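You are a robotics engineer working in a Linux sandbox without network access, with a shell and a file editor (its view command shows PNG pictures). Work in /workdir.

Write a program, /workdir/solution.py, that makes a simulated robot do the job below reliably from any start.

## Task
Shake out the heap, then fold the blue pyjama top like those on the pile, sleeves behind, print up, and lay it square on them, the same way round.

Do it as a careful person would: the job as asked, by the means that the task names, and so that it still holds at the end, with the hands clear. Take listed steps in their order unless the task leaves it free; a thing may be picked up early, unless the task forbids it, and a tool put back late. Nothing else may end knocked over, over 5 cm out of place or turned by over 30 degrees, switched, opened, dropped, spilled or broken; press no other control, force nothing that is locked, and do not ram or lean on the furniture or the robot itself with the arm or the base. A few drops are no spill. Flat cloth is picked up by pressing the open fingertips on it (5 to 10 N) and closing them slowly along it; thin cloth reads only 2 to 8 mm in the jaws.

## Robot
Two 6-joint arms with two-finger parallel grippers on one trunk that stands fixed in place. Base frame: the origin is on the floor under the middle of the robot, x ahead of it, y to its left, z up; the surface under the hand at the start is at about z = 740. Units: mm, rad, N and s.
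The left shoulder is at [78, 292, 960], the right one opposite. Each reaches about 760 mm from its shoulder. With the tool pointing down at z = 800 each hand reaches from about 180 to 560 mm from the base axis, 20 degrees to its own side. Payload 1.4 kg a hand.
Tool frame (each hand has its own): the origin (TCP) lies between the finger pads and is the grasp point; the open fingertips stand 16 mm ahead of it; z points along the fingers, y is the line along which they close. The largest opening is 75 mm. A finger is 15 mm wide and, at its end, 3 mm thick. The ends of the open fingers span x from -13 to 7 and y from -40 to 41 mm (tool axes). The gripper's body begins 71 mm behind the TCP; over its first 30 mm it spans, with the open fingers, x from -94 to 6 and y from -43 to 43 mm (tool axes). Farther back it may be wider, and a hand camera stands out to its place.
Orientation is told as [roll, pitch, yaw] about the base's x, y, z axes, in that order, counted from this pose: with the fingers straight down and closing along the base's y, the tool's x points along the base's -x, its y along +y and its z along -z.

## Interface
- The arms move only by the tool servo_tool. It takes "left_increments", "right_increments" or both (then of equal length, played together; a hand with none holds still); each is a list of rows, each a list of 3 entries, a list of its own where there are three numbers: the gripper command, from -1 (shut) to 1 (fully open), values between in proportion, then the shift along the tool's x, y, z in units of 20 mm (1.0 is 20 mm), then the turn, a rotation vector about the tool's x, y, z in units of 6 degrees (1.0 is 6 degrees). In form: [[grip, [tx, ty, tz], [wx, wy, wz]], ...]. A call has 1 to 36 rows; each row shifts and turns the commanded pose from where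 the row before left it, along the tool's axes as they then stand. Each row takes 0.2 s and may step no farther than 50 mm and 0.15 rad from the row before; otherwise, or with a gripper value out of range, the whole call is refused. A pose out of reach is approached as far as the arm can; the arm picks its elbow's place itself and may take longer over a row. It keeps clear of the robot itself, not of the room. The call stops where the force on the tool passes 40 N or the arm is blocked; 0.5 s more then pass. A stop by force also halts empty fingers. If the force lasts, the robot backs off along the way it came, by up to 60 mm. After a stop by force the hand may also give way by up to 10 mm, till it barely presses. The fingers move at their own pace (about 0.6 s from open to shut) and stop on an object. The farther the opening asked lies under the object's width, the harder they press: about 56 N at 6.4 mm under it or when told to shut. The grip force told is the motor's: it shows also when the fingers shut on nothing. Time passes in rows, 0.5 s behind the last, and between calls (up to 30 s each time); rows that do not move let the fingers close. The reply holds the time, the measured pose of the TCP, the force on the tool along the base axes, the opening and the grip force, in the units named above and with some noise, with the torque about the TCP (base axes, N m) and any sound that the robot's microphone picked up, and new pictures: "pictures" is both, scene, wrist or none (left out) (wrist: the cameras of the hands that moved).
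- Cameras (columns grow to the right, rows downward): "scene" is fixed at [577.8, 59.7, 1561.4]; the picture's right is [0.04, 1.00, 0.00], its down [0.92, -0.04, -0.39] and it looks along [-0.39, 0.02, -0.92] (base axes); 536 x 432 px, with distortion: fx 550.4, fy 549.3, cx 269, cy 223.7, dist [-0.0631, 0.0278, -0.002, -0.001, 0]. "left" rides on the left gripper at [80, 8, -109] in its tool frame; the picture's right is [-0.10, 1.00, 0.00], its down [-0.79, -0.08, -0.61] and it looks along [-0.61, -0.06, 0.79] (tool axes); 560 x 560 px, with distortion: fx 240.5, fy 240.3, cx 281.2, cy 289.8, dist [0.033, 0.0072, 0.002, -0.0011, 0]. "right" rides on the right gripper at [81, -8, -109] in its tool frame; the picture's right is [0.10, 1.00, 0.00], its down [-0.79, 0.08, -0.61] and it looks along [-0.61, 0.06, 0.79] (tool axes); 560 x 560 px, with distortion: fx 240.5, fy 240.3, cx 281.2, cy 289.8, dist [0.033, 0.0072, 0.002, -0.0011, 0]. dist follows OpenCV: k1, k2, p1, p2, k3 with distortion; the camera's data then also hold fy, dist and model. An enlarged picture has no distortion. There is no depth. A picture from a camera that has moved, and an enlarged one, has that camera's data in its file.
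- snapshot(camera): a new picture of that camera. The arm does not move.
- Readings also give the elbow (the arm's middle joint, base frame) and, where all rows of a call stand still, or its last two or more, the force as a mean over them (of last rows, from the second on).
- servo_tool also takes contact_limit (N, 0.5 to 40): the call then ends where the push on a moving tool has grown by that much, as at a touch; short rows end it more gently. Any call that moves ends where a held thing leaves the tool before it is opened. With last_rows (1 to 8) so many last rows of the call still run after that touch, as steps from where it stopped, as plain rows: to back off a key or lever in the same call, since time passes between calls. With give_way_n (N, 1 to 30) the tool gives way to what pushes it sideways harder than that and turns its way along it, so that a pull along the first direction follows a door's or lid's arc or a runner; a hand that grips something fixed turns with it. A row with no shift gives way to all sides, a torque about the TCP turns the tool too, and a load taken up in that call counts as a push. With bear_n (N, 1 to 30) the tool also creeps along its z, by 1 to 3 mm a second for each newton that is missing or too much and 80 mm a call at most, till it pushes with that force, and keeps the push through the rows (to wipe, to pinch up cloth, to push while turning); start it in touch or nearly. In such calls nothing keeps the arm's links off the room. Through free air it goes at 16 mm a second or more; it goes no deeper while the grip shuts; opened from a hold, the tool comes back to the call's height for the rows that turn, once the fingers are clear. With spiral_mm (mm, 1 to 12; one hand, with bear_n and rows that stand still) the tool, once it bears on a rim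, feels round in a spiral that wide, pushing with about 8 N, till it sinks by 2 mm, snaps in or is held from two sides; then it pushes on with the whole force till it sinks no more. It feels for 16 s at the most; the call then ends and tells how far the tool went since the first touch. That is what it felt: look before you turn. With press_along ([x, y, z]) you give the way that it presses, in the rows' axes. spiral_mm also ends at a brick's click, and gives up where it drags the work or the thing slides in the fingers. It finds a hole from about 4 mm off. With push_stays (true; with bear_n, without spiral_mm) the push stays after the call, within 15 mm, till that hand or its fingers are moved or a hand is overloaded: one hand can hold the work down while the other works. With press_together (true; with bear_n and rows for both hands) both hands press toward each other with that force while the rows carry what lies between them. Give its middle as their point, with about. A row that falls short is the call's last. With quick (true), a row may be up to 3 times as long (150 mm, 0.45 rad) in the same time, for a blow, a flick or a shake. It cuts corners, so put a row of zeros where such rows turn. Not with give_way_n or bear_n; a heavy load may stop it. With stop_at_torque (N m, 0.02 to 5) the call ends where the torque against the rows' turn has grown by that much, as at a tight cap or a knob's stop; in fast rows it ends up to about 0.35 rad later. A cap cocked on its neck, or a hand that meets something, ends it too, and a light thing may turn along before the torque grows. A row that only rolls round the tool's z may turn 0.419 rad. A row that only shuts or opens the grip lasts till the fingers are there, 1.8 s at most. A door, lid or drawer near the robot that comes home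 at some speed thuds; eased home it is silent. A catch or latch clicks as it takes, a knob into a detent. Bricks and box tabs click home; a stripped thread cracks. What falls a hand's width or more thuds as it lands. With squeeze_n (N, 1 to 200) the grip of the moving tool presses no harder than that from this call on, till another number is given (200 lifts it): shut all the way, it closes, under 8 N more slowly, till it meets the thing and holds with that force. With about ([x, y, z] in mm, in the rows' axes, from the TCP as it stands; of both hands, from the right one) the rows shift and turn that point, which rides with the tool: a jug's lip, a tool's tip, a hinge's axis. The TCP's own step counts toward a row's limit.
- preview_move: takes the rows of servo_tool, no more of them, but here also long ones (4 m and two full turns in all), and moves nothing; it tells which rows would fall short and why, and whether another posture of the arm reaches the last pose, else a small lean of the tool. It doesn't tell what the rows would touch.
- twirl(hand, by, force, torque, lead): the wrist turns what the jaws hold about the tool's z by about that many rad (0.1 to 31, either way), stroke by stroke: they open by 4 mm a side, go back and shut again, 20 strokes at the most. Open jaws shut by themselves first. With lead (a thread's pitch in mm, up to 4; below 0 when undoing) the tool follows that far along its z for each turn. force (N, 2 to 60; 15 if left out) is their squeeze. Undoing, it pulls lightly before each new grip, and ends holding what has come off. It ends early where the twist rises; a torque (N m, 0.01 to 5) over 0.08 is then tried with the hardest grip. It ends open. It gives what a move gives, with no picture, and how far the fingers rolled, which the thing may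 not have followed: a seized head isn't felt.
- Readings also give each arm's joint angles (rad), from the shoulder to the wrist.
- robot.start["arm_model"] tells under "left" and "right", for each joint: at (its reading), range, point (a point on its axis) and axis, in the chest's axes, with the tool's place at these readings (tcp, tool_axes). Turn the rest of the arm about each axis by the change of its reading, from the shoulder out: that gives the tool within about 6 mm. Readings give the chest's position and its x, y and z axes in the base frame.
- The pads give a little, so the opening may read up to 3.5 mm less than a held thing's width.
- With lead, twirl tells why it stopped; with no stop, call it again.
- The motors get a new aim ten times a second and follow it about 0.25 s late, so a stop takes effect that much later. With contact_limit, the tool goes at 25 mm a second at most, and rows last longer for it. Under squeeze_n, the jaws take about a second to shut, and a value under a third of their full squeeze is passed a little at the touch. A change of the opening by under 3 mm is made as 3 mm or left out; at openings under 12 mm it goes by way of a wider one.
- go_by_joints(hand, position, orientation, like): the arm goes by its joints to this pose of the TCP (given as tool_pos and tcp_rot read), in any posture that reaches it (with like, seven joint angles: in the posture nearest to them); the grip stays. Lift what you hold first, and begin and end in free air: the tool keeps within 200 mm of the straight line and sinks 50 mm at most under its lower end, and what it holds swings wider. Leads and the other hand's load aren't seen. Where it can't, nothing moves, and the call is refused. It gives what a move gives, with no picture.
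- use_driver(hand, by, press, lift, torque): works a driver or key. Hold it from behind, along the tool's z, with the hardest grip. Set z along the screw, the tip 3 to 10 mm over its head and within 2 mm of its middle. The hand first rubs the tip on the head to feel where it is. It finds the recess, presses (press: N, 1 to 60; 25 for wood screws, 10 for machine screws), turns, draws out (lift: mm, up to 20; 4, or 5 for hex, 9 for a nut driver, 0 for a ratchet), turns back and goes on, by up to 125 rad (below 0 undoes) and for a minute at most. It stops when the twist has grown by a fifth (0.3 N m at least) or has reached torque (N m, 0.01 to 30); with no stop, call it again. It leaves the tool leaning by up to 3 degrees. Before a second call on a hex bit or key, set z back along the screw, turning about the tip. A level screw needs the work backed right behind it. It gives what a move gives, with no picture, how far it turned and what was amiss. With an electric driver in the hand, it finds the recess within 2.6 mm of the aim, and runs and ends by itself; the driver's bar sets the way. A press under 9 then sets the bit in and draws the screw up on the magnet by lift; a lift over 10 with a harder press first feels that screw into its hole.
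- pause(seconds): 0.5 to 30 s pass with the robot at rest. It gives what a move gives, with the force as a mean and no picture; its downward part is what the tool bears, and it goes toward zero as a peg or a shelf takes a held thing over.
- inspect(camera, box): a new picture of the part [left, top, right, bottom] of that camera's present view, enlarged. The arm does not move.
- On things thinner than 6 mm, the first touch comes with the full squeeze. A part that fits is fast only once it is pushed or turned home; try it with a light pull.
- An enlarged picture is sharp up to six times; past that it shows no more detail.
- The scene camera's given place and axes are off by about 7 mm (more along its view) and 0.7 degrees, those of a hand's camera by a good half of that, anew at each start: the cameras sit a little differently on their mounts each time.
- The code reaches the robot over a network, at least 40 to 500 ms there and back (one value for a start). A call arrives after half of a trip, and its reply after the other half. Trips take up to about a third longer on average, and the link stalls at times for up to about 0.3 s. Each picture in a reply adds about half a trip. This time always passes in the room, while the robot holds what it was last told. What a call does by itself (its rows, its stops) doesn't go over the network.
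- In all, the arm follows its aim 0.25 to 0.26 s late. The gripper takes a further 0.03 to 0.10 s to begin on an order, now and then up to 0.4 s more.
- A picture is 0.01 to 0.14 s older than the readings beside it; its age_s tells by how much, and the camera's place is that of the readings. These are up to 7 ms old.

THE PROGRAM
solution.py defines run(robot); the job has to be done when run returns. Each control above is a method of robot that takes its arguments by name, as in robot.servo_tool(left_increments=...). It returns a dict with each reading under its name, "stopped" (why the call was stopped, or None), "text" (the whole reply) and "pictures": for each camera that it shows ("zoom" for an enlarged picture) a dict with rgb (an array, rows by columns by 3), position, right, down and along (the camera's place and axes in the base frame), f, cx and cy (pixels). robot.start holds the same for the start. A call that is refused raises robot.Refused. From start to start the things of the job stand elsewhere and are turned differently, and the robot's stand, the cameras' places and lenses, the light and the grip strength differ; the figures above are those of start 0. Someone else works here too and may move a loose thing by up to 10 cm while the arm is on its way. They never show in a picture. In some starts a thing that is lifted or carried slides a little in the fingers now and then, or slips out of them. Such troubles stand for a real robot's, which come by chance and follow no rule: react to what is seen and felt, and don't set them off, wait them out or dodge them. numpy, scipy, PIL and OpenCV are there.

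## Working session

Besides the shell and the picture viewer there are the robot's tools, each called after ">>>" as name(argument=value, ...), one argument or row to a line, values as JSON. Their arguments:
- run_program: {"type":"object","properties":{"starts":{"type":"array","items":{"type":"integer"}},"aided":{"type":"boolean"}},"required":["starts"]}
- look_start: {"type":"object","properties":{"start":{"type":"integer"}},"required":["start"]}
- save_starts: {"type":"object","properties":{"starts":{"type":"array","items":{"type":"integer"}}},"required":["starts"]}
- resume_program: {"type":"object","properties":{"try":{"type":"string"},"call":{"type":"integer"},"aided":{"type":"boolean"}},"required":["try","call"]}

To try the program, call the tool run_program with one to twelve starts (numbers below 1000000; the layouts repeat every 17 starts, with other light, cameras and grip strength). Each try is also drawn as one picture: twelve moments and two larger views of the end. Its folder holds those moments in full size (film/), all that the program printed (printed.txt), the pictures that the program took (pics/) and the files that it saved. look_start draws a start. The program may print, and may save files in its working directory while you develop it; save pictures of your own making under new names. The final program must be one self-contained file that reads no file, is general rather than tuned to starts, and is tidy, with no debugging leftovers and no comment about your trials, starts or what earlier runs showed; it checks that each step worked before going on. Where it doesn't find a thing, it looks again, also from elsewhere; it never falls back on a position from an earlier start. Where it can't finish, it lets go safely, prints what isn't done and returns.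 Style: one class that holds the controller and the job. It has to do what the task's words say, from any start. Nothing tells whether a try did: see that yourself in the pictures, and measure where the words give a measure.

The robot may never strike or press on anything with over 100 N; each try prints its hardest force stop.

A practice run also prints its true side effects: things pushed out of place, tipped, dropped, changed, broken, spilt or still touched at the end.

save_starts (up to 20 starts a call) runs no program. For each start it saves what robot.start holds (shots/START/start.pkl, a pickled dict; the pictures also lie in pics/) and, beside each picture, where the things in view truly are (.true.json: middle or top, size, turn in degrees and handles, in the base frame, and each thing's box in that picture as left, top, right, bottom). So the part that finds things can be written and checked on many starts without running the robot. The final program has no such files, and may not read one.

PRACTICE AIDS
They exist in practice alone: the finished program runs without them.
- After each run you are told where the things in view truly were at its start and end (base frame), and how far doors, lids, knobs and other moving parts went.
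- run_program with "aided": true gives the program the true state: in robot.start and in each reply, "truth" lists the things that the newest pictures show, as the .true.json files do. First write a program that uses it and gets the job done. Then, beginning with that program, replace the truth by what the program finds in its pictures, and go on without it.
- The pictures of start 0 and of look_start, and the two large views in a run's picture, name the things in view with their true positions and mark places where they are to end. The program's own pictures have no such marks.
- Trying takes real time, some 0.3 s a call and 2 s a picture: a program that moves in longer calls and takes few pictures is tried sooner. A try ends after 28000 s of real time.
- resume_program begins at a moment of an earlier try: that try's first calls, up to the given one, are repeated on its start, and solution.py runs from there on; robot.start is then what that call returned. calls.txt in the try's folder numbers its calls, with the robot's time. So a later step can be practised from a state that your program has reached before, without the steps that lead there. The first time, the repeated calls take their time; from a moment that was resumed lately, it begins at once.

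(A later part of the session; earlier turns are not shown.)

```bash
cd /workdir && cat dev/c_eye.py dev/d_map.py dev/e_hand.py
```

```text
    # --------------------------------------------------------------- cameras

    def view_of(self, camera, picture):
        """A picture with its lens and, for a hand's camera, the joints and the camera's seat on the tool."""
        left, _, right = np.linalg.svd(np.array([picture["right"], picture["down"], picture["along"]], float).T)
        view = dict(camera=camera, rgb=self.balanced(camera, picture["rgb"]), position=np.array(picture["position"], float),
                    rotation=left @ right, dist=np.array(picture.get("dist", np.zeros(5)), float),
                    lens=np.array([[picture["f"], 0, picture["cx"]],
                                   [0, picture.get("fy", picture["f"]), picture["cy"]], [0, 0, 1]], float))
        if camera in HANDS:
            position, rotation = self.read_pose(camera)
            view["joints"] = joints_for(camera, (position, rotation))
            view["seat"] = rotation.T @ (view["position"] - position), rotation.T @ view["rotation"]
        view["lines"] = self.find_lines(view)
        return view

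    def balanced(self, camera, rgb):
        """The picture with the pale surroundings of that camera's first picture as grey of value 1."""
        rgb = rgb.astype(np.float32)
        if camera not in self.white:
            value = rgb.mean(axis=2)
            self.white[camera] = np.median(rgb[value > np.percentile(value, 75)], axis=0)
        return rgb / self.white[camera]

    @staticmethod
    def rays(view, pixels):
        """Unit rays through pixels, in the camera's axes."""
        flat = cv2.undistortPoints(np.asarray(pixels, float).reshape(-1, 1, 2), view["lens"], view["dist"])
        rays = np.c_[flat.reshape(-1, 2), np.ones(len(flat))]
        return rays / np.linalg.norm(rays, axis=1)[:, None]

    @staticmethod
    def project(view, points):
        """Pixels at which points appear; far outside the picture for points that the lens doesn't cover."""
        local = (points - view["position"]) @ view["rotation"]
        depth = np.maximum(local[..., 2], 1e-3)
        x, y = local[..., 0] / depth, local[..., 1] / depth
        covered = x * x + y * y < 3.5
        x, y = np.where(covered, x, 2.0), np.where(covered, y, 2.0)
        k1, k2, p1, p2, k3 = view["dist"]
        r2 = x * x + y * y
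        gain = 1 + r2 * (k1 + r2 * (k2 + r2 * k3))
        u = view["lens"][0, 0] * (x * gain + 2 * p1 * x * y + p2 * (r2 + 2 * x * x)) + view["lens"][0, 2]
        v = view["lens"][1, 1] * (y * gain + p1 * (r2 + 2 * y * y) + 2 * p2 * x * y) + view["lens"][1, 2]
        return np.where(covered, u, -99).astype(np.float32), np.where(covered, v, -99).astype(np.float32)

    def find_lines(self, view):
        """Straight edges of the room: the rays to their two ends and their lengths in pixels."""
        rgb = cv2.GaussianBlur(view["rgb"], (0, 0), 0.8)
        grey = rgb.mean(axis=2)
        white = np.percentile(grey, 99)
        stretched = np.clip((grey / white - 0.25) * 340, 0, 255).astype(np.uint8)
        found = cv2.createLineSegmentDetector(0, 0.8, 0.6, 0.6).detect(stretched)[0]
        ends = np.zeros((0, 2, 2)) if found is None else found.reshape(-1, 2, 2)
        other = (rgb.max(axis=2) < 0.3 * white) | (rgb[..., 2] > 1.3 * rgb[..., 0])
        other = cv2.dilate(other.astype(np.uint8), np.ones((9, 9)))
        along = ends[:, :1] + (ends[:, 1:] - ends[:, :1]) * np.linspace(0, 1, 7)[:, None]
        on_other = ndimage.map_coordinates(other, [along[..., 1], along[..., 0]], order=0, mode="nearest")
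        length = np.linalg.norm(ends[:, 0] - ends[:, 1], axis=1)
        keep = (length > 18) & (on_other.mean(axis=1) < 0.5)
        if not keep.any():
            return np.zeros((0, 3)), np.zeros((0, 3)), np.zeros(0)
        return self.rays(view, ends[keep, 0]), self.rays(view, ends[keep, 1]), length[keep]

    @staticmethod
    def line_planes(view):
        """Normals of the planes through the camera and each line, and how far (rad) each may be off."""
        first, second, length = view["lines"]
        normals = np.cross(first, second)
        return normals / np.linalg.norm(normals, axis=1)[:, None], 0.002 + 0.35 / length

    def line_score(self, view, rotations, blur):
        """How well the lines run along the room's axes under each camera-to-room rotation."""
        normals, error = self.line_planes(view)
        off = np.abs(np.einsum("mij,nj->mni", rotations, normals)).min(axis=2)
        return (np.sqrt(view["lines"][2]) * np.exp(-0.5 * (off / np.hypot(error, blur)) ** 2)).sum(axis=1)

    def align(self, view, guess, leeway, blurs):
        """Refines a camera-to-room rotation on the lines; gives it with its information matrix."""
        normals, error = self.line_planes(view)
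        rotation = guess
        for blur in blurs:
            turned = normals @ rotation.T
            axis = np.abs(turned).argmin(axis=1)
            off, spread = turned[np.arange(len(turned)), axis], np.hypot(error, blur)
            weight = 1 / spread ** 2 / (1 + (off / spread / 2) ** 2) ** 2
            slope = np.cross(turned, np.eye(3)[axis])
            information = slope.T @ (slope * weight[:, None]) + np.eye(3) / leeway ** 2
            pull = slope.T @ (weight * off) + to_rotvec(rotation @ guess.T) / leeway ** 2
            rotation = from_rotvec(-np.linalg.solve(information, pull)) @ rotation
        return rotation, information

    def camera_pose(self, view, wrist_error, mount_error):
        position, rotation = pose_for(view["camera"], view["joints"] + wrist_error)
        seat = view["seat"][0] + self.seat_error[view["camera"]]
        return position + rotation @ seat, rotation @ from_rotvec(mount_error) @ view["seat"][1]

    def seat_camera(self, hand, views):
        """Finds where a camera truly sits on its hand from where the open fingertips show in its views."""
        views = [view for view in views if view["camera"] == hand]
        grey = np.max([cv2.GaussianBlur(view["rgb"].mean(axis=2), (0, 0), 0.6) for view in views], axis=0)
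        seat, rotation = views[0]["seat"]
        on_tool = dict(views[0], position=seat, rotation=from_rotvec(self.mount_error[hand]) @ rotation)
        tips = []
        for side in (-1, 1):
            grid = Frame((0, side * OPEN_TIP[1]), 0, (-35, 30), (-18, 18), 0.25)
            patch = cv2.remap(grey, *self.project(on_tool, grid.points(OPEN_TIP[2])), cv2.INTER_LINEAR)
            finger = grid.cells(patch <= (np.percentile(patch, 3) + np.percentile(patch, 80)) / 2)
            tips.append(at_height(grid.xy(*finger[finger[:, 0] > finger[:, 0].max() - 2].mean(axis=0)), OPEN_TIP[2]))
        scale = 2 * OPEN_TIP[1] / np.linalg.norm(tips[1] - tips[0])
        error = OPEN_TIP * (1, 0, 1) - scale * (np.mean(tips, axis=0) - seat) - seat
        if np.linalg.norm(error) < 20:
            self.seat_error[hand] = error

    def calibrate(self, views):
        """Finds the room's yaw and the offsets of the wrist joints from the room's straight lines."""
        views = [view for view in views if view["camera"] in HANDS and len(view["lines"][2]) > 10]
        span = np.radians(np.arange(-7.5, 7.6, 1.5))
        leans = from_rotvec(np.stack(np.meshgrid(span, span, [0.0]), -1).reshape(-1, 3))
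        yaws = np.arange(-45, 45, 1.5)
        tries = np.array([turn(2, -yaw) for yaw in yaws])[:, None] @ leans
        scores = [self.line_score(view, tries.reshape(-1, 3, 3) @ view["rotation"], 0.012).reshape(len(yaws), -1)
                  for view in views]
        yaw = yaws[np.argmax(ndimage.gaussian_filter1d(sum(score.max(axis=1) for score in scores), 1, mode="wrap"))]
        tries = (np.array([turn(2, -yaw - step) for step in np.arange(-6, 6.1, 1.5)])[:, None] @ leans).reshape(-1, 3, 3)
        measured = []
        for view in views:
            guesses = tries @ view["rotation"]
            best = np.argsort(-self.line_score(view, guesses, 0.012))[:6]
            fits = [self.align(view, guess, 0.07, (0.02, 0.012, 0.008, 0.004, 0.002, 0, 0)) for guess in guesses[best]]
            rotation, information = max(fits, key=lambda fit: self.line_score(view, fit[0][None], 0.002)[0])
            spread = np.linalg.inv(information) + np.eye(3) * np.radians(0.25) ** 2
            measured.append((view, rotation, np.linalg.cholesky(np.linalg.inv(spread)).T))

        def unpack(values, hand):
            own = values[1 + 6 * HANDS.index(hand):][:6]
            return np.r_[0, 0, 0, own[:3]], own[3:]

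        def misfit(values):
            parts = [values[1:] / np.radians([3, 3, 3, 0.4, 0.4, 0.4] * 2)]
            for view, rotation, weight in measured:
                modelled = turn(2, -values[0]) @ self.camera_pose(view, *unpack(values, view["camera"]))[1]
                off = weight @ to_rotvec(rotation @ modelled.T)
                parts.append(off / (1 + off @ off / 9) ** 0.4)
            return np.concatenate(parts)

        fit = least_squares(misfit, np.r_[yaw, np.zeros(12)], x_scale=np.r_[1, np.full(12, 0.02)])
        self.room_yaw = fit.x[0]
        for hand in HANDS:
            self.wrist_error[hand], self.mount_error[hand] = unpack(fit.x, hand)
            self.seat_camera(hand, views)

    def locate(self, view):
        """Gives a view its true place and axes."""
        to_room = turn(2, -self.room_yaw)
        if view["camera"] in HANDS:
            hand = view["camera"]
            _, rotation = self.camera_pose(view, self.wrist_error[hand], self.mount_error[hand])
            refined = to_room.T @ self.align(view, to_room @ rotation, 0.007, (0.015, 0.008, 0.004, 0.002, 0))[0]
            sag = to_rotvec(refined @ rotation.T)[:2] @ unit(np.degrees(view["joints"][0]) + 90)
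            wrist_error = self.wrist_error[hand] + [0, 0, 0, sag, 0, 0]
            view["position"] = self.camera_pose(view, wrist_error, self.mount_error[hand])[0]
            view["rotation"] = refined
        return view
    @staticmethod
    def colours(view):
        """Masks of a picture, by name: the blue top, the pile, its top garment, the print's moon and the robot's parts."""
        def filled(mask):
            return ndimage.binary_fill_holes(cv2.morphologyEx(mask.astype(np.uint8), cv2.MORPH_CLOSE, np.ones((3, 3))))

        if "masks" not in view:
            rgb = cv2.GaussianBlur(view["rgb"], (0, 0), 0.7)
            red, green, blue = rgb.transpose(2, 0, 1)
            ground = (blue > 1.45 * red + 0.015) & (blue > 1.15 * green)
            coloured = rgb.max(axis=2) > 1.5 * rgb.min(axis=2) + 0.03
            top, moon = filled(ground), (red > 1.4 * blue + 0.02) & (green > 0.75 * red) & (green < red)
            dark = ~top & ~coloured & (rgb.max(axis=2) < 0.4)
            dark = cv2.dilate(cv2.morphologyEx(dark.astype(np.uint8), cv2.MORPH_OPEN, np.ones((4, 4))), np.ones((7, 7))) > 0
            enclosed = cv2.morphologyEx((ground | dark).astype(np.uint8), cv2.MORPH_CLOSE, np.ones((21, 21))) > 0
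            view["masks"] = dict(top=top, pile=filled(coloured | ground), upper=filled(red > 1.9 * blue + 0.02) & ~top, moon=moon,
                                 print=moon | enclosed & (red > 0.75 * blue) & ~dark, clear=~dark)
        return view["masks"]

    def on_grid(self, view, grid, z, *names):
        """Which cells of a grid at height z a view shows, and which of them lie in the named masks."""
        masks, (u, v) = self.colours(view), self.project(view, grid.points(z))
        return [cv2.remap(masks["clear"].astype(np.uint8), u, v, cv2.INTER_NEAREST) > 0] + [
            cv2.remap(masks[name].astype(np.float32), u, v, cv2.INTER_LINEAR, borderMode=cv2.BORDER_REPLICATE) > 0.5
            for name in names]

    def outline_shift(self, view, outline, point, spread):
        """How far an outline lies off near a point in a close view, and how well it then fits."""
        grid, mask, z, _ = outline
        patch = Frame(point, 0, *[(-2 * spread, 2 * spread)] * 2, 1.0)
        seen, blue = self.on_grid(view, patch, z, "top")
        wider = Frame(point, 0, *[(-2 * spread - 24, 2 * spread + 24)] * 2, 1.0)
        cells = (grid.st(wider.points(z)) - (grid.s[0], grid.t[0])) / grid.cell
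        known = ndimage.map_coordinates(mask.astype(np.float32), cells.transpose(2, 0, 1), order=1)
        weight = seen * np.exp(-np.add.outer(patch.s ** 2, patch.t ** 2) / (2 * spread ** 2))
        if weight.sum() < 300:
            return np.zeros(2), 1.0
        match = cv2.matchTemplate(2 * known - 1, (weight * (2 * blue - 1) / weight.sum()).astype(np.float32), cv2.TM_CCORR)
        shifts = np.stack(np.meshgrid(*[np.arange(24, -25, -1.0)] * 2, indexing="ij"), axis=-1)
        best = np.unravel_index(np.argmax(match - 3.3e-3 / spread * (shifts ** 2).sum(axis=2)), match.shape)
        return shifts[best], float(match[best])

    def patches(self, views, grid, heights, name):
        """The patches of a grid that lie in a mask at each height and in each view that shows them, largest first."""
        inside, outside = np.zeros(grid.shape, bool), np.zeros(grid.shape, bool)
        for view, z in itertools.product(views, heights):
            seen, within = self.on_grid(view, grid, z, name)
            inside |= seen & within
            outside |= seen & ~within
        labels = ndimage.label(ndimage.binary_opening(inside & ~outside))[0]
        order = np.argsort(-np.bincount(labels.ravel())[1:])[:6]
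        return [ndimage.binary_fill_holes(labels == index + 1) for index in order]

    def silhouette(self, views, grid, z):
        """The cells of a grid at height z that the blue top covers."""
        return (self.patches(views, grid, [z], "top") + [np.zeros(grid.shape, bool)])[0]

    def match(self, view, name, heights, pattern, guess, shift, twist):
        """How well a pattern fits a mask at all of some heights near a guessed frame, and the frame where it fits best."""
        half = len(pattern) // 2
        grid = guess.grid(*[(-shift - 2 * half, shift + 2 * half + 1)] * 2)
        seen, inside = np.all([self.on_grid(view, grid, z, name) for z in heights], axis=0)
        picture = cv2.GaussianBlur((seen * (2.0 * inside - 1)).astype(np.float32), (0, 0), 0.8)
        turned = (cv2.warpAffine(pattern, cv2.getRotationMatrix2D((half, half), angle, 1), pattern.shape)
                  for angle in range(-twist, twist + 1, 2))
        fits = np.array([cv2.matchTemplate(picture, weights, cv2.TM_CCORR) for weights in turned])
        peak = np.maximum(fits - fits.max() + 0.06, 0)
        labels = ndimage.label(peak)[0]
        angle, s, t = ndimage.center_of_mass(peak * (labels == labels.flat[fits.argmax()]))
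        return fits.max(), guess.moved(grid.cell * s - shift, grid.cell * t - shift, 2 * angle - twist)

    def print_frame(self, view, guess, z, shift=120, twist=30):
        """The garment's frame near a guess, from its print at height z, or None if the view doesn't show enough of it."""
        score, frame = self.match(view, "print", [z], print_pattern(), guess.moved(*MOON), shift, twist)
        return frame.moved(*-MOON) if score > 0.2 else None

    def pictures_from(self, poses):
        self.travel(poses, pictures="wrist")
        return [self.locate(self.view_of(hand, self.reply["pictures"][hand])) for hand in poses]

    def look(self, centre, back=260.0, height=1110.0):
        """The views of both hands' cameras from where they overlook a place."""
        radii = {hand: np.clip(np.linalg.norm(centre - ARM_BASE[hand][:2]) - back, 200, 420) for hand in HANDS}
        return self.pictures_from({hand: radial_pose(hand, radii[hand], azimuth(hand, centre), height, 27) for hand in HANDS})

    def look_down(self, centre, hand="right", height=1120.0):
        """The view of one hand's camera from as nearly above a place as its arm gets."""
        radius, outward = np.linalg.norm(centre - ARM_BASE[hand][:2]), azimuth(hand, centre)
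        for back in range(20, 600, 20):
            rotation = attitude(outward, np.degrees(np.arctan2(back, height - PILE_Z)) - 14)
            pose = at_height(centre - back * unit(outward), height) - rotation @ CAMERA, rotation
            if back > radius - 250 or self.strains({hand: pose})[0].max() < 4:
                return self.pictures_from({hand: pose})[0]
        raise Unfinished("a place is too far away to be seen")


    # ---------------------------------------------------------------- grasps

    def grasps_at(self, points, closing, twist=15.0, reversal=0.0):
        """Poses with level fingertips at points that close about along a bearing, or None.

        reversal is what it costs a hand to point its y axis against the bearing.
        """
        choices = []
        for hand, point in points.items():
            outward = azimuth(hand, point)
            off = wrap(closing - 90 - outward, 180)
            offs = [off] + ([off - np.sign(off) * 180] if abs(off) > 55 else [])
            choices.append([(attitude(outward + off, 5), attitude(outward + off / 2, 20)) for off in offs])
        options = [self.arranged(points, *({hand: own[part] for hand, own in zip(points, choice)} for part in (0, 1)),
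                                 twist=twist, level=0.04, pile=self.pile, rises=(0, 50))
                   for choice in itertools.product(*choices)]
        cost, poses = min(options, key=lambda option: option[0] + reversal * sum(
            rotation[:2, 1] @ unit(closing) < 0 for _, rotation in option[1].values()))
        return poses if np.isfinite(cost) else None

    def ways_through(self, stations, turned=0.0, heading=None, twist=15.0):
        """Poses through stations ({hand: fingertip point}, tilt) for hands that turn their load by so many degrees.

        The fingers lean toward the heading, or away from the arm's base.
        """
        last = {hand: self.aim(hand)[1] for hand in stations[0][0]}
        closings = {hand: bearing(rotation[:, 1]) + turned for hand, rotation in last.items()}
        ways = {hand: [] for hand in last}
        for points, tilt in stations:
            toward = {hand: azimuth(hand, point) if heading is None else heading for hand, point in points.items()}
            wishes = {hand: attitude(toward[hand], tilt, closings[hand] - 90 - toward[hand]) for hand in points}
            for hand, pose in self.fitted(points, wishes, last, twist).items():
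                ways[hand].append(pose)
                last[hand] = pose[1]
        return ways

    def close_view(self, hand):
        view = self.view_of(hand, self.reply["pictures"][hand])
        view["position"], view["rotation"] = self.camera_pose(view, self.wrist_error[hand], self.mount_error[hand])
        return view

    def corrections(self, grasps, outline, spread, by_print):
        """From hands above their grasps: by how much each has to shift to meet the outline as planned.

        Along the bearing by_print, each goes by where its own camera saw the print.
        """
        shifts = {}
        for hand in grasps:
            view, point = self.close_view(hand), tips_of(grasps[hand])
            shift, match = self.outline_shift(view, outline, point, spread)
            if match < 0.55:
                raise Setback("the top no longer lies as it was seen")
            slant = (point - view["position"])[:2] / (view["position"][2] - point[2])
            shifts[hand] = shift - slant * (slant @ shift) / (slant @ slant + 0.5) if match > 0.8 else np.zeros(2)
            if by_print is not None:
                shifts[hand] += unit(by_print) * (unit(by_print) @ (self.print_offsets.get(hand, 0) - shifts[hand]))
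            self.note("shift", hand, shift, shifts[hand], round(match, 2))
        return shifts

    def press_and_close(self, grasps, opening, force):
        """Lowers the open fingertips on cloth, presses, and closes them along it."""
        if not self.move({hand: (position + at_height(-16 * rotation[:2, 2], 22), rotation)
                          for hand, (position, rotation) in grasps.items()}, step=30, settle=2):
            return
        paths = {}
        for hand in grasps:
            position, rotation = self.aim(hand)
            aim = position + at_height(0.7 * np.clip(position - self.pose(hand)[0], -12, 12), -22)
            paths[hand] = [(aim - UP * sink, rotation, opening) for sink in (-4, 6, 12, 12)]
        if not self.play(paths):
            return
        for hand in grasps:
            position, rotation = self.aim(hand)
            give = np.sum((position - ARM_BASE[hand])[:2] ** 2) / ARM_STIFFNESS
            aim = at_height(position, self.pose(hand)[0][2] - np.clip(force * give, 9, 30))
            paths[hand] = [(aim, rotation, opening * share) for share in (1, 1, 0)]
        self.play(paths)

    def pinch(self, grasps, outline, opening, hover=70.0, force=7.0, spread=22, by_print=None):
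        """Pinches up cloth with each hand, after a close look at it; a hand that misses tries again, wider and harder."""
        if grasps is None:
            raise Setback("the top cannot be reached as it lies")
        missing = grasps
        for attempt in range(3):
            for hand in missing:
                self.opening[hand] = opening + 8 * attempt
            if self.travel({hand: raised(pose, hover) for hand, pose in missing.items()}, pictures="wrist"):
                if attempt == 0:
                    shifts = self.corrections(grasps, outline, spread, by_print)
                    missing = grasps = {hand: (pose[0] + at_height(shifts[hand], 0), pose[1]) for hand, pose in grasps.items()}
                self.press_and_close(missing, opening + 8 * attempt, force + 1.5 * attempt)
            missing = {hand: pose for hand, pose in missing.items() if not self.holds(hand)}
            if not missing:
                return grasps
            self.note("missed", list(missing))
            self.jaws(missing, opening)
        raise Setback("a pinch finds no cloth")

    def carry(self, ways, **options):
        """Moves hands that hold cloth, and checks that they still do."""
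        done = self.move(ways, **options)
        if not all(self.holds(hand) for hand in ways):
            raise Setback("the cloth slipped out of a hand")
        if not done:
            raise Setback("an arm was stopped")

    def hands_apart(self):
        return np.linalg.norm(np.subtract(*(tips_of(self.pose(hand)) for hand in HANDS))[:2])

    def let_go(self, hands=HANDS, opening=26.0, rise=70.0):
        self.jaws(hands, opening)
        self.move(self.ways_through([({hand: tips_of(self.aim(hand)) + UP * rise for hand in hands}, 10)], twist=40))

    def shake(self, stroke, times):
        aims = {hand: self.aim(hand) for hand in HANDS}
        self.play({hand: [(position - UP * share * stroke, rotation, 0.0) for share in [1, 0] * times]
                   for hand, (position, rotation) in aims.items()}, quick=True)

    @staticmethod
    def abreast(frame, stations, width, floor=TABLE_Z):
        """Stations of both hands side by side, from (s, height over the floor, tilt) in a frame."""
        return [({hand: at_height(frame.xy(s, side * width / 2), floor + height) for hand, side in zip(HANDS, (1, -1))}, tilt)
                for s, height, tilt in stations]

    def pair(self, frame, stations, width, toe_in, spins=(0, 0)):
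        """Poses of both hands abreast that lean along a frame's heading, turned toward each other by toe_in."""
        return {hand: [self.eased(hand, on_tips(points[hand], attitude(frame.heading - side * toe_in, tilt, spin)))
                       for points, tilt in self.abreast(frame, stations, width)]
                for hand, side, spin in zip(HANDS, (1, -1), spins)}
```

```bash
cd /workdir && cat dev/f_room.py dev/g_pile.py
```

```text
    # ------------------------------------------------------------------ room

    def survey(self):
        """Calibrates the cameras, and finds the heap, the pile and the table; gives the heap's outline."""
        views = [self.view_of(hand, self.reply["pictures"][hand]) for hand in HANDS]
        for left, right in SURVEY:
            self.travel({"left": radial_pose("left", *left), "right": radial_pose("right", *right)}, pictures="wrist")
            views += [self.view_of(hand, self.reply["pictures"][hand]) for hand in HANDS]
        self.calibrate(views)
        views = [self.locate(view) for view in views]
        self.home = self.pile = self.see_pile(Frame(next(self.search(views, "upper", PILE_Z, ["right"])), 0))
        outline = self.find_top(views[2:])
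        self.find_table(views, np.array([self.home.origin, self.cells_of(outline).mean(axis=0)]))
        return outline

    def search(self, views, name, z, hands):
        """Gives the middles of a mask's patches within reach of hands: first those in views, then looking round."""
        grid = Frame((0, 0), 0, (-400, 900), (-1150, 1000), 5.0)
        near = np.any([np.linalg.norm(grid.points(z) - ARM_BASE[hand], axis=2) < 850 for hand in hands], axis=0)
        for left, right in ((0, -95), (45, -50), (-30, 0), (None, None)):
            for patch in self.patches(views, grid, [z], name):
                if 6000 < patch.sum() * grid.cell ** 2 < 160000 and near[patch].mean() > 0.7:
                    yield grid.cells(patch).mean(axis=0)
            if left is not None:
                views = self.pictures_from({"left": radial_pose("left", 240, left, 1130, 18),
                                            "right": radial_pose("right", 240, right, 1130, 12)})
        raise Unfinished("the %s is not to be seen" % ("blue top" if name == "top" else "pile"))

    def find_top(self, views, z=TABLE_Z + 4):
        """The outline of the blue top; looks again until the views show all of it."""
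        for back in (260, 340, 180):
            grid = Frame(next(self.search(views, "top", z, HANDS)), 0)
            mask = self.silhouette(views, grid, z)
            seen = np.any([self.on_grid(view, grid, z)[0] for view in views], axis=0)
            if mask.any() and seen[ndimage.binary_dilation(mask, iterations=3)].mean() > 0.995:
                break
            views = self.look(grid.origin, back)
        return Outline(grid, mask, z, views)

    @staticmethod
    def cells_of(outline):
        return outline.grid.xy(*outline.grid.cells(outline.mask).T)

    def pile_in(self, view, frame, covered):
        """The pile's frame (toward the collars) near a guessed one, or None if a view doesn't show enough of it."""
        name, heights, half = (("pile", (TABLE_Z + 10, PILE_Z + 18), (110, 92)) if covered else
                               ("upper", (PILE_Z - 12, PILE_Z - 2), (104, 85)))
        for shift, twist in ((120, 44 if covered else 90), (20, 16)):
            score, frame = self.match(view, name, heights, box_pattern(half), frame, shift, twist)
        grid = frame.grid((-100, 100), (-80, 80))
        moon = grid.cells(self.on_grid(view, grid, heights[1], "moon")[1])
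        self.note("pile score", round(float(score), 2), len(moon))
        if score < 0.55 or len(moon) < 100:
            return None
        frame = frame.moved(0, 0, 180 * (moon[:, 0].mean() > 0))
        return Frame(frame.origin, wrap(frame.heading))

    def see_pile(self, guess, covered=False, hand="right"):
        """The pile's frame, seen from above; looks again, and then round the table, if it isn't near a guess."""
        view = self.look_down(guess.origin, hand)
        others = self.search([view], "top" if covered else "upper", PILE_Z, [hand])
        while not (found := self.pile_in(view, guess, covered)):
            guess = Frame(next(others), guess.heading)
            view = self.look_down(guess.origin, hand)
        return found

    def find_table(self, views, things):
        """Finds the table's edges as the nearest sharp lines along the room's axes beyond things that lie on it."""
        ends = []
        for view in views:
            rays = np.stack(view["lines"][:2], axis=1) @ view["rotation"].T
            rays = rays[(rays[..., 2] < -0.2).all(axis=1) & (view["lines"][2] > 30)]
            points = view["position"] - rays / rays[..., 2:] * (view["position"][2] - TABLE_Z)
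            shares = np.linspace(0.1, 0.9, 9)[:, None]
            u, v = self.project(view, points[:, :1] * shares + points[:, 1:] * (1 - shares))
            step = cv2.morphologyEx(cv2.GaussianBlur(view["rgb"].mean(axis=2), (0, 0), 1), cv2.MORPH_GRADIENT, np.ones((5, 5)))
            ends.append(points[np.median(ndimage.map_coordinates(step, [v, u], order=1), axis=1) > 0.05, :, :2])
        ends = np.concatenate(ends)
        ends = ends[np.linalg.norm(ends[:, :, None] - things, axis=3).max(axis=1).min(axis=1) > 260]
        self.table = []
        for heading in self.room_yaw + np.arange(4) * 90:
            outward, along = Frame((0, 0), heading).st(ends).transpose(2, 1, 0)
            inside = Frame((0, 0), heading).st(things)
            keep = (np.ptp(outward, axis=0) < 0.05 * np.ptp(along, axis=0)) & (outward[0] > inside[:, 0].max() + 90)
            lengths = np.ptp(np.clip(along, inside[:, 1].min() - 130, inside[:, 1].max() + 130), axis=0)[keep]
            offsets = outward.mean(axis=0)[keep]
            edges = offsets[(np.abs(offsets[:, None] - offsets) < 12) @ lengths > 250]
            self.table.append((unit(heading), np.median(edges[edges < edges.min() + 20]) if len(edges) else inside[:, 0].max() + 150))

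    def on_table(self, xy):
        """How far points lie inside the table's edges."""
        return np.min([edge - xy @ outward for outward, edge in self.table], axis=0)

    def off_walls(self, xy):
        """How far points lie from the table's edges that face away from the robot; a wall may stand there."""
        return np.min([edge - xy @ outward for outward, edge in self.table if edge > 0], axis=0)

    @staticmethod
    def off_pile(xy, origin, heading):
        """How far points lie outside a pile at a place."""
        along, across = ((np.abs(((xy - origin) * unit(heading + turned)).sum(axis=-1))) for turned in (0, 90))
        return np.maximum(along - PILE_HALF[0], across - PILE_HALF[1])

    def places(self, usual, most_twist, cloth, reaches, avoid=None):
        """Places near the usual one (x, y, heading) for a step, best first: costs, origins, headings and cloth points.

        cloth lists points (s, t) on both sides, with the most that each may overhang the table; they stay off the pile
        to avoid. reaches gives, for each hand, points (s, t) with their easy and utmost distance from its base, and
        their easy and least distance from the box to keep out of.
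        """
        x, y, twist = np.mgrid[-144:205:12, -384:385:12, -30:31:5].reshape(3, -1)
        origins = np.c_[x, y] + usual[:2]
        headings = usual[2] + twist + np.mean([azimuth(hand, origins) - azimuth(hand, usual[:2]) for hand in HANDS], axis=0)

        def placed(s, t):
            return origins + s[..., None] * unit(headings) + t[..., None] * unit(headings + 90)

        s, t, overhang = np.array([(s, side * t, overhang) for s, t, overhang in cloth for side in (1, -1)]).T[..., None]
        cloth = placed(s, t)
        costs = (np.hypot(x, y) / 100) ** 2 + (twist / 12) ** 2 + hardship(twist, 0, most_twist)
        costs += hardship(self.on_table(cloth), np.maximum(35 - overhang, 10), -overhang).sum(axis=0)
        if avoid:
            costs += hardship(self.off_pile(cloth, avoid.origin, avoid.heading), 45, 10).sum(axis=0)
        for hand, points in reaches.items():
            s, t, *limits = np.array(points).T[..., None]
            costs += (hardship(np.linalg.norm(placed(s, t) - ARM_BASE[hand][:2], axis=2), *limits[:2])
                      + hardship(off_box(placed(s, t), KEEP_OUT), *limits[2:])).sum(axis=0)
        best = np.argsort(costs)[:2000]
        return costs[best], origins[best], headings[best], cloth[:, best]

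    def plan_layout(self):
        """Chooses where the top is spread, where it is folded in half, and where the pile takes it."""
        reaches = {hand: [(160, side * 250, 710, 750, 30, 0), (-155, side * 250, 640, 660, 60, 15), (120, side * 135, 630, 660, 30, 0),
                          (215, side * 135, 735, 765, 30, 0), (-188, side * 135, 640, 660, 45, 5)]
                   for hand, side in zip(HANDS, (1, -1))}
        cloth = [(-190, 155, 40), (-110, 215, 80), (0, 150, -15), (70, 200, 70), (125, 150, 0), (200, 55, 30)]
        _, origins, headings, _ = self.places((500, -10, 0), 60, cloth, reaches, self.home)
        self.spread_at = Frame(origins[0], headings[0]).moved(-500, 0)
        reaches = {"left": [(-104, 140, 630, 660, 45, 10), (176, 140, 730, 765, 60, 30), (-92, -86, 590, 640, 80, 30)],
                   "right": [(-104, -140, 630, 660, 90, 20), (176, -140, 730, 765, 60, 30), (68, -86, 545, 610, 80, 30)]}
        cloth = [(-114, 160, 80), (-50, 190, 100), (10, 200, 100), (60, 160, 60), (90, 110, 10), (114, 55, 10), (114, 0, 10), (-105, 90, 10)]
        costs, origins, headings, cloth = self.places((530, 126, -55), 35, cloth, reaches, self.home)
        reaches = {"left": [(-80, -80, 630, 740, 90, 30), (-80, 103, 720, 770, 30, 0)],
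                   "right": [(75, -80, 620, 650, 75, 30), (0, 0, 550, 600, 110, 70)]}
        pile_costs, piles, pile_headings, _ = self.places((480, -210, -60), 15, [(*PILE_HALF, 40), (*-PILE_HALF, 40)], reaches)
        pile_costs = pile_costs + 0.7 * self.push_costs((480, -210, -60))(np.c_[piles, pile_headings][None])[0]
        clear = np.min([self.off_pile(points[:, None], piles, pile_headings) for points in cloth[4:14]], axis=0)
        costs = costs[:, None] + pile_costs + hardship(clear, 45, 5)
        half, pile = np.unravel_index(costs.argmin(), costs.shape)
        self.halve_at = Frame(origins[half], headings[half]).moved(-114, 0)
        self.pile_at = Frame(piles[pile], pile_headings[pile])
        self.note("costs", round(costs.min()), half, pile)

    # ------------------------------------------------------------------ pile

    def draw_pile(self, pile, goal):
        """Presses the right hand's open fingertips on the pile and slides it round the arm's base toward a frame."""
        base = ARM_BASE["right"][:2]
        first, last = pile.origin - base, goal.origin - base
        swing = wrap(bearing(last) - bearing(first))
        grip = pile.st(pile.origin - np.clip(np.linalg.norm(first) - 520, 0, 85) * unit(bearing(first)))
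        twist = swing + np.clip(wrap(goal.heading - pile.heading - swing), -125, 125) * (0.6 if np.linalg.norm(first) > 650 else 1)
        # The pile turns along only while it slides, so a short way goes by a detour.
        way, detour = [], np.clip(40 + 1.5 * abs(twist) - np.linalg.norm(last - first) / 2, 0, 70)
        for share in np.linspace(0, 1, int(np.linalg.norm(last - first) / 70 + abs(twist) / 40 + detour / 30) + 2):
            radius = np.linalg.norm(first) * (1 - share) + np.linalg.norm(last) * share
            radius += (max(radius - detour, 370) - radius) * np.sin(np.pi * share)
            frame = Frame(base + radius * unit(bearing(first) + swing * share), pile.heading + twist * share)
            heading = bearing(first) + (swing - twist) * (0.1 if np.linalg.norm(first) > 650 else 0.3) + twist * share
            cost, poses = self.arranged({"right": at_height(frame.xy(*grip), PILE_Z)}, {"right": attitude(heading, 0)},
                                        {"right": way[-1][1] if way else attitude(heading, 20)}, twist=3, level=0.02)
            if np.isinf(cost):
                break
            way.append(poses["right"])
        if len(way) < 2:
            raise Unfinished("the pile is out of reach")
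        self.opening["right"] = 75.0
        if not self.travel({"right": raised(way[0], 50)}):
            return
        self.move({"right": raised(way[0], 5)}, step=25, settle=1)
        lag = np.clip(self.pose("right")[0][2] - way[0][0][2] - 5, -8, 8)
        self.move({"right": raised(way[0], -36 - lag)}, step=15, settle=1)
        start, sunk = self.pose("right")[0], self.aim("right")[0][2] - way[0][0][2]
        if self.move({"right": [raised(pose, sunk) for pose in way[1:]]}, step=22, settle=1):
            short = (way[-1][0] - way[0][0]) - (self.pose("right")[0] - start)
            self.move({"right": (self.aim("right")[0] + at_height(short, 0), way[-1][1])}, step=22, settle=1)
        position, rotation = self.pose("right")
        self.move({"right": [(at_height(position, self.aim("right")[0][2]), rotation), (position + UP * 70, rotation)]}, step=30)

    def fetch_pile(self):
        """Slides the pile to where both hands reach it."""
        self.park("left")
        self.home = self.pile = self.see_pile(self.pile)
        for leeway in (1.0, 1.0, 1.0, 1.3, 1.6):
            self.draw_pile(self.pile, self.pile_at)
            self.pile = self.see_pile(self.pile_at)
            off, turned = self.pile_at.offset_of(self.pile)
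            if off < 40 * leeway and turned < 20 * leeway:
                return
        raise Unfinished("the pile does not come within reach of both hands")

    def pushes(self, states, kinds):
        """For piles (x, y, heading) and pushes on a side (offsets along it, slants, lengths): the piles after them,
        the fingertips' first and last places, the mean bearings into the side, and what they cost each hand.
        """
        side, offset, slant, length = (part.ravel() for part in np.meshgrid(np.arange(4), *kinds))
        normal = states[0, 2] + 90 * side
        depth, half = PILE_HALF[side % 2] + 2, PILE_HALF[1 - side % 2]
        along, turned = offset * half, np.zeros(len(side))
        first = states[:, None, :2] - depth[:, None] * unit(normal) + along[:, None] * unit(normal + 90)
        last = first + length[:, None] * unit(normal + slant)
        # The pile swings out ahead of the fingertips against the table's friction, and they slip a little along its side.
        for _ in range(12):
            inward, sideways = unit(slant - turned).T * length / 12
            swing = -(along * inward + depth * sideways * PUSH_GRIP) / (PILE_GYRATION ** 2 + along ** 2 + depth ** 2 * PUSH_GRIP)
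            along, turned = along + (1 - PUSH_GRIP) * (sideways + swing * depth), turned + np.degrees(swing)
        middle = last + depth[:, None] * unit(normal + turned) - along[:, None] * unit(normal + turned + 90)
        fits = (np.abs(slant - turned) < 36) & (np.abs(turned) < 42) & (np.abs(along) < 0.8 * half)
        fits = fits & (self.on_table(middle) > np.minimum(75, self.on_table(states[:, None, :2]) + 1))
        fits = {hand: fits.copy() for hand in HANDS}
        for hand, point in itertools.product(HANDS, (first - 40 * unit(normal), last)):
            radial = point - ARM_BASE[hand][:2]
            radius = np.linalg.norm(radial, axis=2)
            outward = (radial * unit(normal)).sum(axis=2) / radius
            fits[hand] &= (radius < np.minimum(588 + 135 * outward, 650)) & (radius > 220 + 30 * outward)
            fits[hand] &= (off_box(point - 30 * unit(normal), KEEP_OUT) > 12) & (self.on_table(point) > 10)
            for back in (0, 120):
                fits[hand] &= self.off_walls(point - back * unit(normal) + 45 * radial / radius[..., None]) > 55
        efforts = {hand: np.where(fits[hand], PUSH_EFFORT[hand], np.float32("inf")) for hand in HANDS}
        return np.dstack([middle, states[:, 2:] + turned]), first, last, normal + turned / 2, efforts

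    def misplacement(self, states):
        """How bad it is to leave piles (x, y, heading) as they lie, in pushes."""
        off = np.linalg.norm(states[..., :2] - self.home.origin, axis=-1)
        return np.minimum((off / 12) ** 2 + (wrap(states[..., 2] - self.home.heading) / 8) ** 2, 60)

    def push_costs(self, near):
        """A function that tells for piles (x, y, heading) near one about how many pushes it takes to bring them home."""
        home = np.array([*self.home.origin, self.home.heading])
        here = np.array([*near[:2], home[2] + wrap(near[2] - home[2])])
        cell, border = np.array([20.0, 20.0, 7.5]), np.array([8, 8, 5])
        low = np.floor(np.minimum(here - home, 0) / cell) - border
        shape = (np.ceil(np.maximum(here - home, 0) / cell) + border - low + 1).astype(int)
        states = home + (np.moveaxis(np.indices(shape), 0, -1) + low) * cell

        def indices(states):
            return np.moveaxis(np.dstack([states[..., :2] - home[:2], wrap(states[..., 2] - home[2])]) / cell - low, -1, 0)

        targets = []
        for layer in states.transpose(2, 0, 1, 3):
            outcomes, *_, efforts = self.pushes(layer.reshape(-1, 3), ([-0.65, -0.35, 0, 0.35, 0.65], [-18, 0, 18], [40, 90, 160]))
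            cells = np.ravel_multi_index(indices(outcomes).round().astype(int), shape, mode="clip").astype(np.int32)
            targets.append((cells, np.minimum(*efforts.values())))
        staying = costs = self.misplacement(states)
        for _ in range(12):
            likely = ndimage.gaussian_filter(costs, (0.55, 0.55, 0.75), mode="constant", cval=60.0)
            moving = np.stack([(effort + likely.ravel()[cells]).min(axis=1) for cells, effort in targets], axis=1)
            costs = np.minimum(staying, moving.reshape(shape))
        return lambda states: np.minimum(self.misplacement(states) + 0.5,
                                         ndimage.map_coordinates(likely, indices(states), order=1, cval=60.0))

    def push_way(self, hand, first, last, normal):
        """Poses for a push with the shut fingers, whose front stands nearly upright, or None."""
        poses, count = [], int(np.linalg.norm(last - first) / 32) + 2
        spin = azimuth(hand, first) - normal
        for point in [first - 40 * unit(normal), first - 20 * unit(normal), *np.linspace(first, last, count)]:
            wish = attitude(normal, PUSH_LEAN + (FINGER_SLANTS @ unit(spin)).max(), spin)
            cost, found = self.arranged({hand: at_height(point, PUSH_Z)}, {hand: wish},
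                                        {hand: poses[-1][1] if poses else wish}, twist=30, lean=8, rises=(0,) if poses else (0, 90))
            pose = found[hand]
            edges = np.c_[np.tan(np.radians(FINGER_SLANTS)), np.ones(4)] @ pose[1].T
            centres = spheres(hand, pose, joints_for(hand, pose))[:, :2]
            if (np.isinf(cost) or (edges[:, :2] @ unit(normal) / edges[:, 2]).max() > 0.06
                    or (self.off_walls(centres) - SPHERE_RADIUS).min() < -12):
                return None
            poses.append(pose)
            spin = bearing(pose[1][:, 1]) - 90 - normal
        return poses

    def push_pile(self, hand, way):
        """Moves the shut fingertips along a way just over the table, each joint led by what its friction holds back."""
        if hand == "left":
            self.park("right")
        self.opening[hand] = 0.0
        above = raised(way[0], 90)
        done = self.travel({hand: above})
        lead, lag, before, heights = np.zeros(6), np.zeros(3), joints_for(hand, above), []
        for pose in [raised(way[0], 8)] + way[1:] + way[-1:]:
            joints = joints_for(hand, pose)
            lead = np.clip(lead + 6 * (joints - before), -JOINT_LAG, JOINT_LAG)
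            position, rotation = pose_for(hand, joints + lead - JOINT_SAG)
            done = done and self.play(self.rows_through({hand: [(position - lag, rotation)]}, PUSH_STEP))
            off = self.pose(hand)[0] - pose[0]
            lag, before = np.clip(lag + off * (0.4, 0.4, 0.7 if off[2] < 0 else PUSH_GAIN), -14, (14, 14, 8)), joints
            heights.append(round(off[2]))
        self.note("heights", heights)
        self.last_push = [tips_of(way[0]), tips_of(way[2]), tips_of(way[-1]), tips_of(self.pose(hand)), way[-1][1]]
        position, rotation = self.pose(hand)
        self.move({hand: [(position + (way[0][0] - way[2][0]) * 0.6 + UP * rise, rotation) for rise in (15, 100)]}, step=30)
        self.opening[hand] = 75.0
        if hand == "left":
            self.park("left")

    def next_push(self, pile, futile):
        """The best push for the pile, as a hand, its way and the frame that it leads to; None if none is worth it.

        futile lists the places where pushes began that led nowhere.
        """
        state = np.array([[*pile.origin, pile.heading]])
        staying = self.misplacement(state)[0]
        outcomes, firsts, lasts, normals, efforts = self.pushes(
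            state, (np.linspace(-0.65, 0.65, 11), np.linspace(-20, 20, 9), [20, 30] * int(staying < 15) + [40, 60, 90, 125, 160]))
        fresh = np.all([np.linalg.norm(firsts[0] - point, axis=1) > 45 for point in futile], axis=0)
        values, choices = np.where(fresh, self.pushes_home(outcomes)[0], np.inf), []
        for hand in HANDS:
            own = values + efforts[hand][0]
            best = own.reshape(44, -1).argmin(axis=1) + np.arange(0, len(own), len(own) // 44)
            choices += [(own[index], hand, index) for index in best if own[index] < staying]
        for _, hand, index in sorted(choices):
            if way := self.push_way(hand, firsts[0, index], lasts[0, index], normals[index]):
                return hand, way, Frame(outcomes[0, index], outcomes[0, index, 2])
        return None

    def return_pile(self, covered):
        """Pushes the pile back to where it lay."""
        self.park("left")
        self.pushes_home = self.push_costs([*self.pile.origin, self.pile.heading])
        # A top that overhangs the pile makes it seem shifted, by as much wherever it lies.
        seen, futile = self.see_pile(self.pile, covered), []
        seeming = np.clip([*seen.st(self.pile.origin), wrap(self.pile.heading - seen.heading)], (-20, -20, -5), (20, 20, 5))
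        self.pile = seen.moved(*seeming)
        for _ in range(20):
            self.note("pile at", self.pile.origin, round(self.pile.heading), "off", self.home.st(self.pile.origin), round(wrap(self.pile.heading - self.home.heading)))
            push = self.next_push(self.pile, futile)
            if push is None:
                break
            hand, way, expected = push
            self.note("push to", hand, expected.origin, round(expected.heading))
            self.push_pile(hand, way)
            before, self.pile = self.pile, self.see_pile(expected, covered).moved(*seeming)
            futile = futile + [tips_of(way[2])[:2]] if np.dot(before.offset_of(self.pile), (1, 2)) < 12 else []
        off, turned = self.home.offset_of(self.pile)
        if off > 40 or turned > 24:
            raise Unfinished("the pile is %d mm and %d degrees from where it lay" % (off, turned))
```

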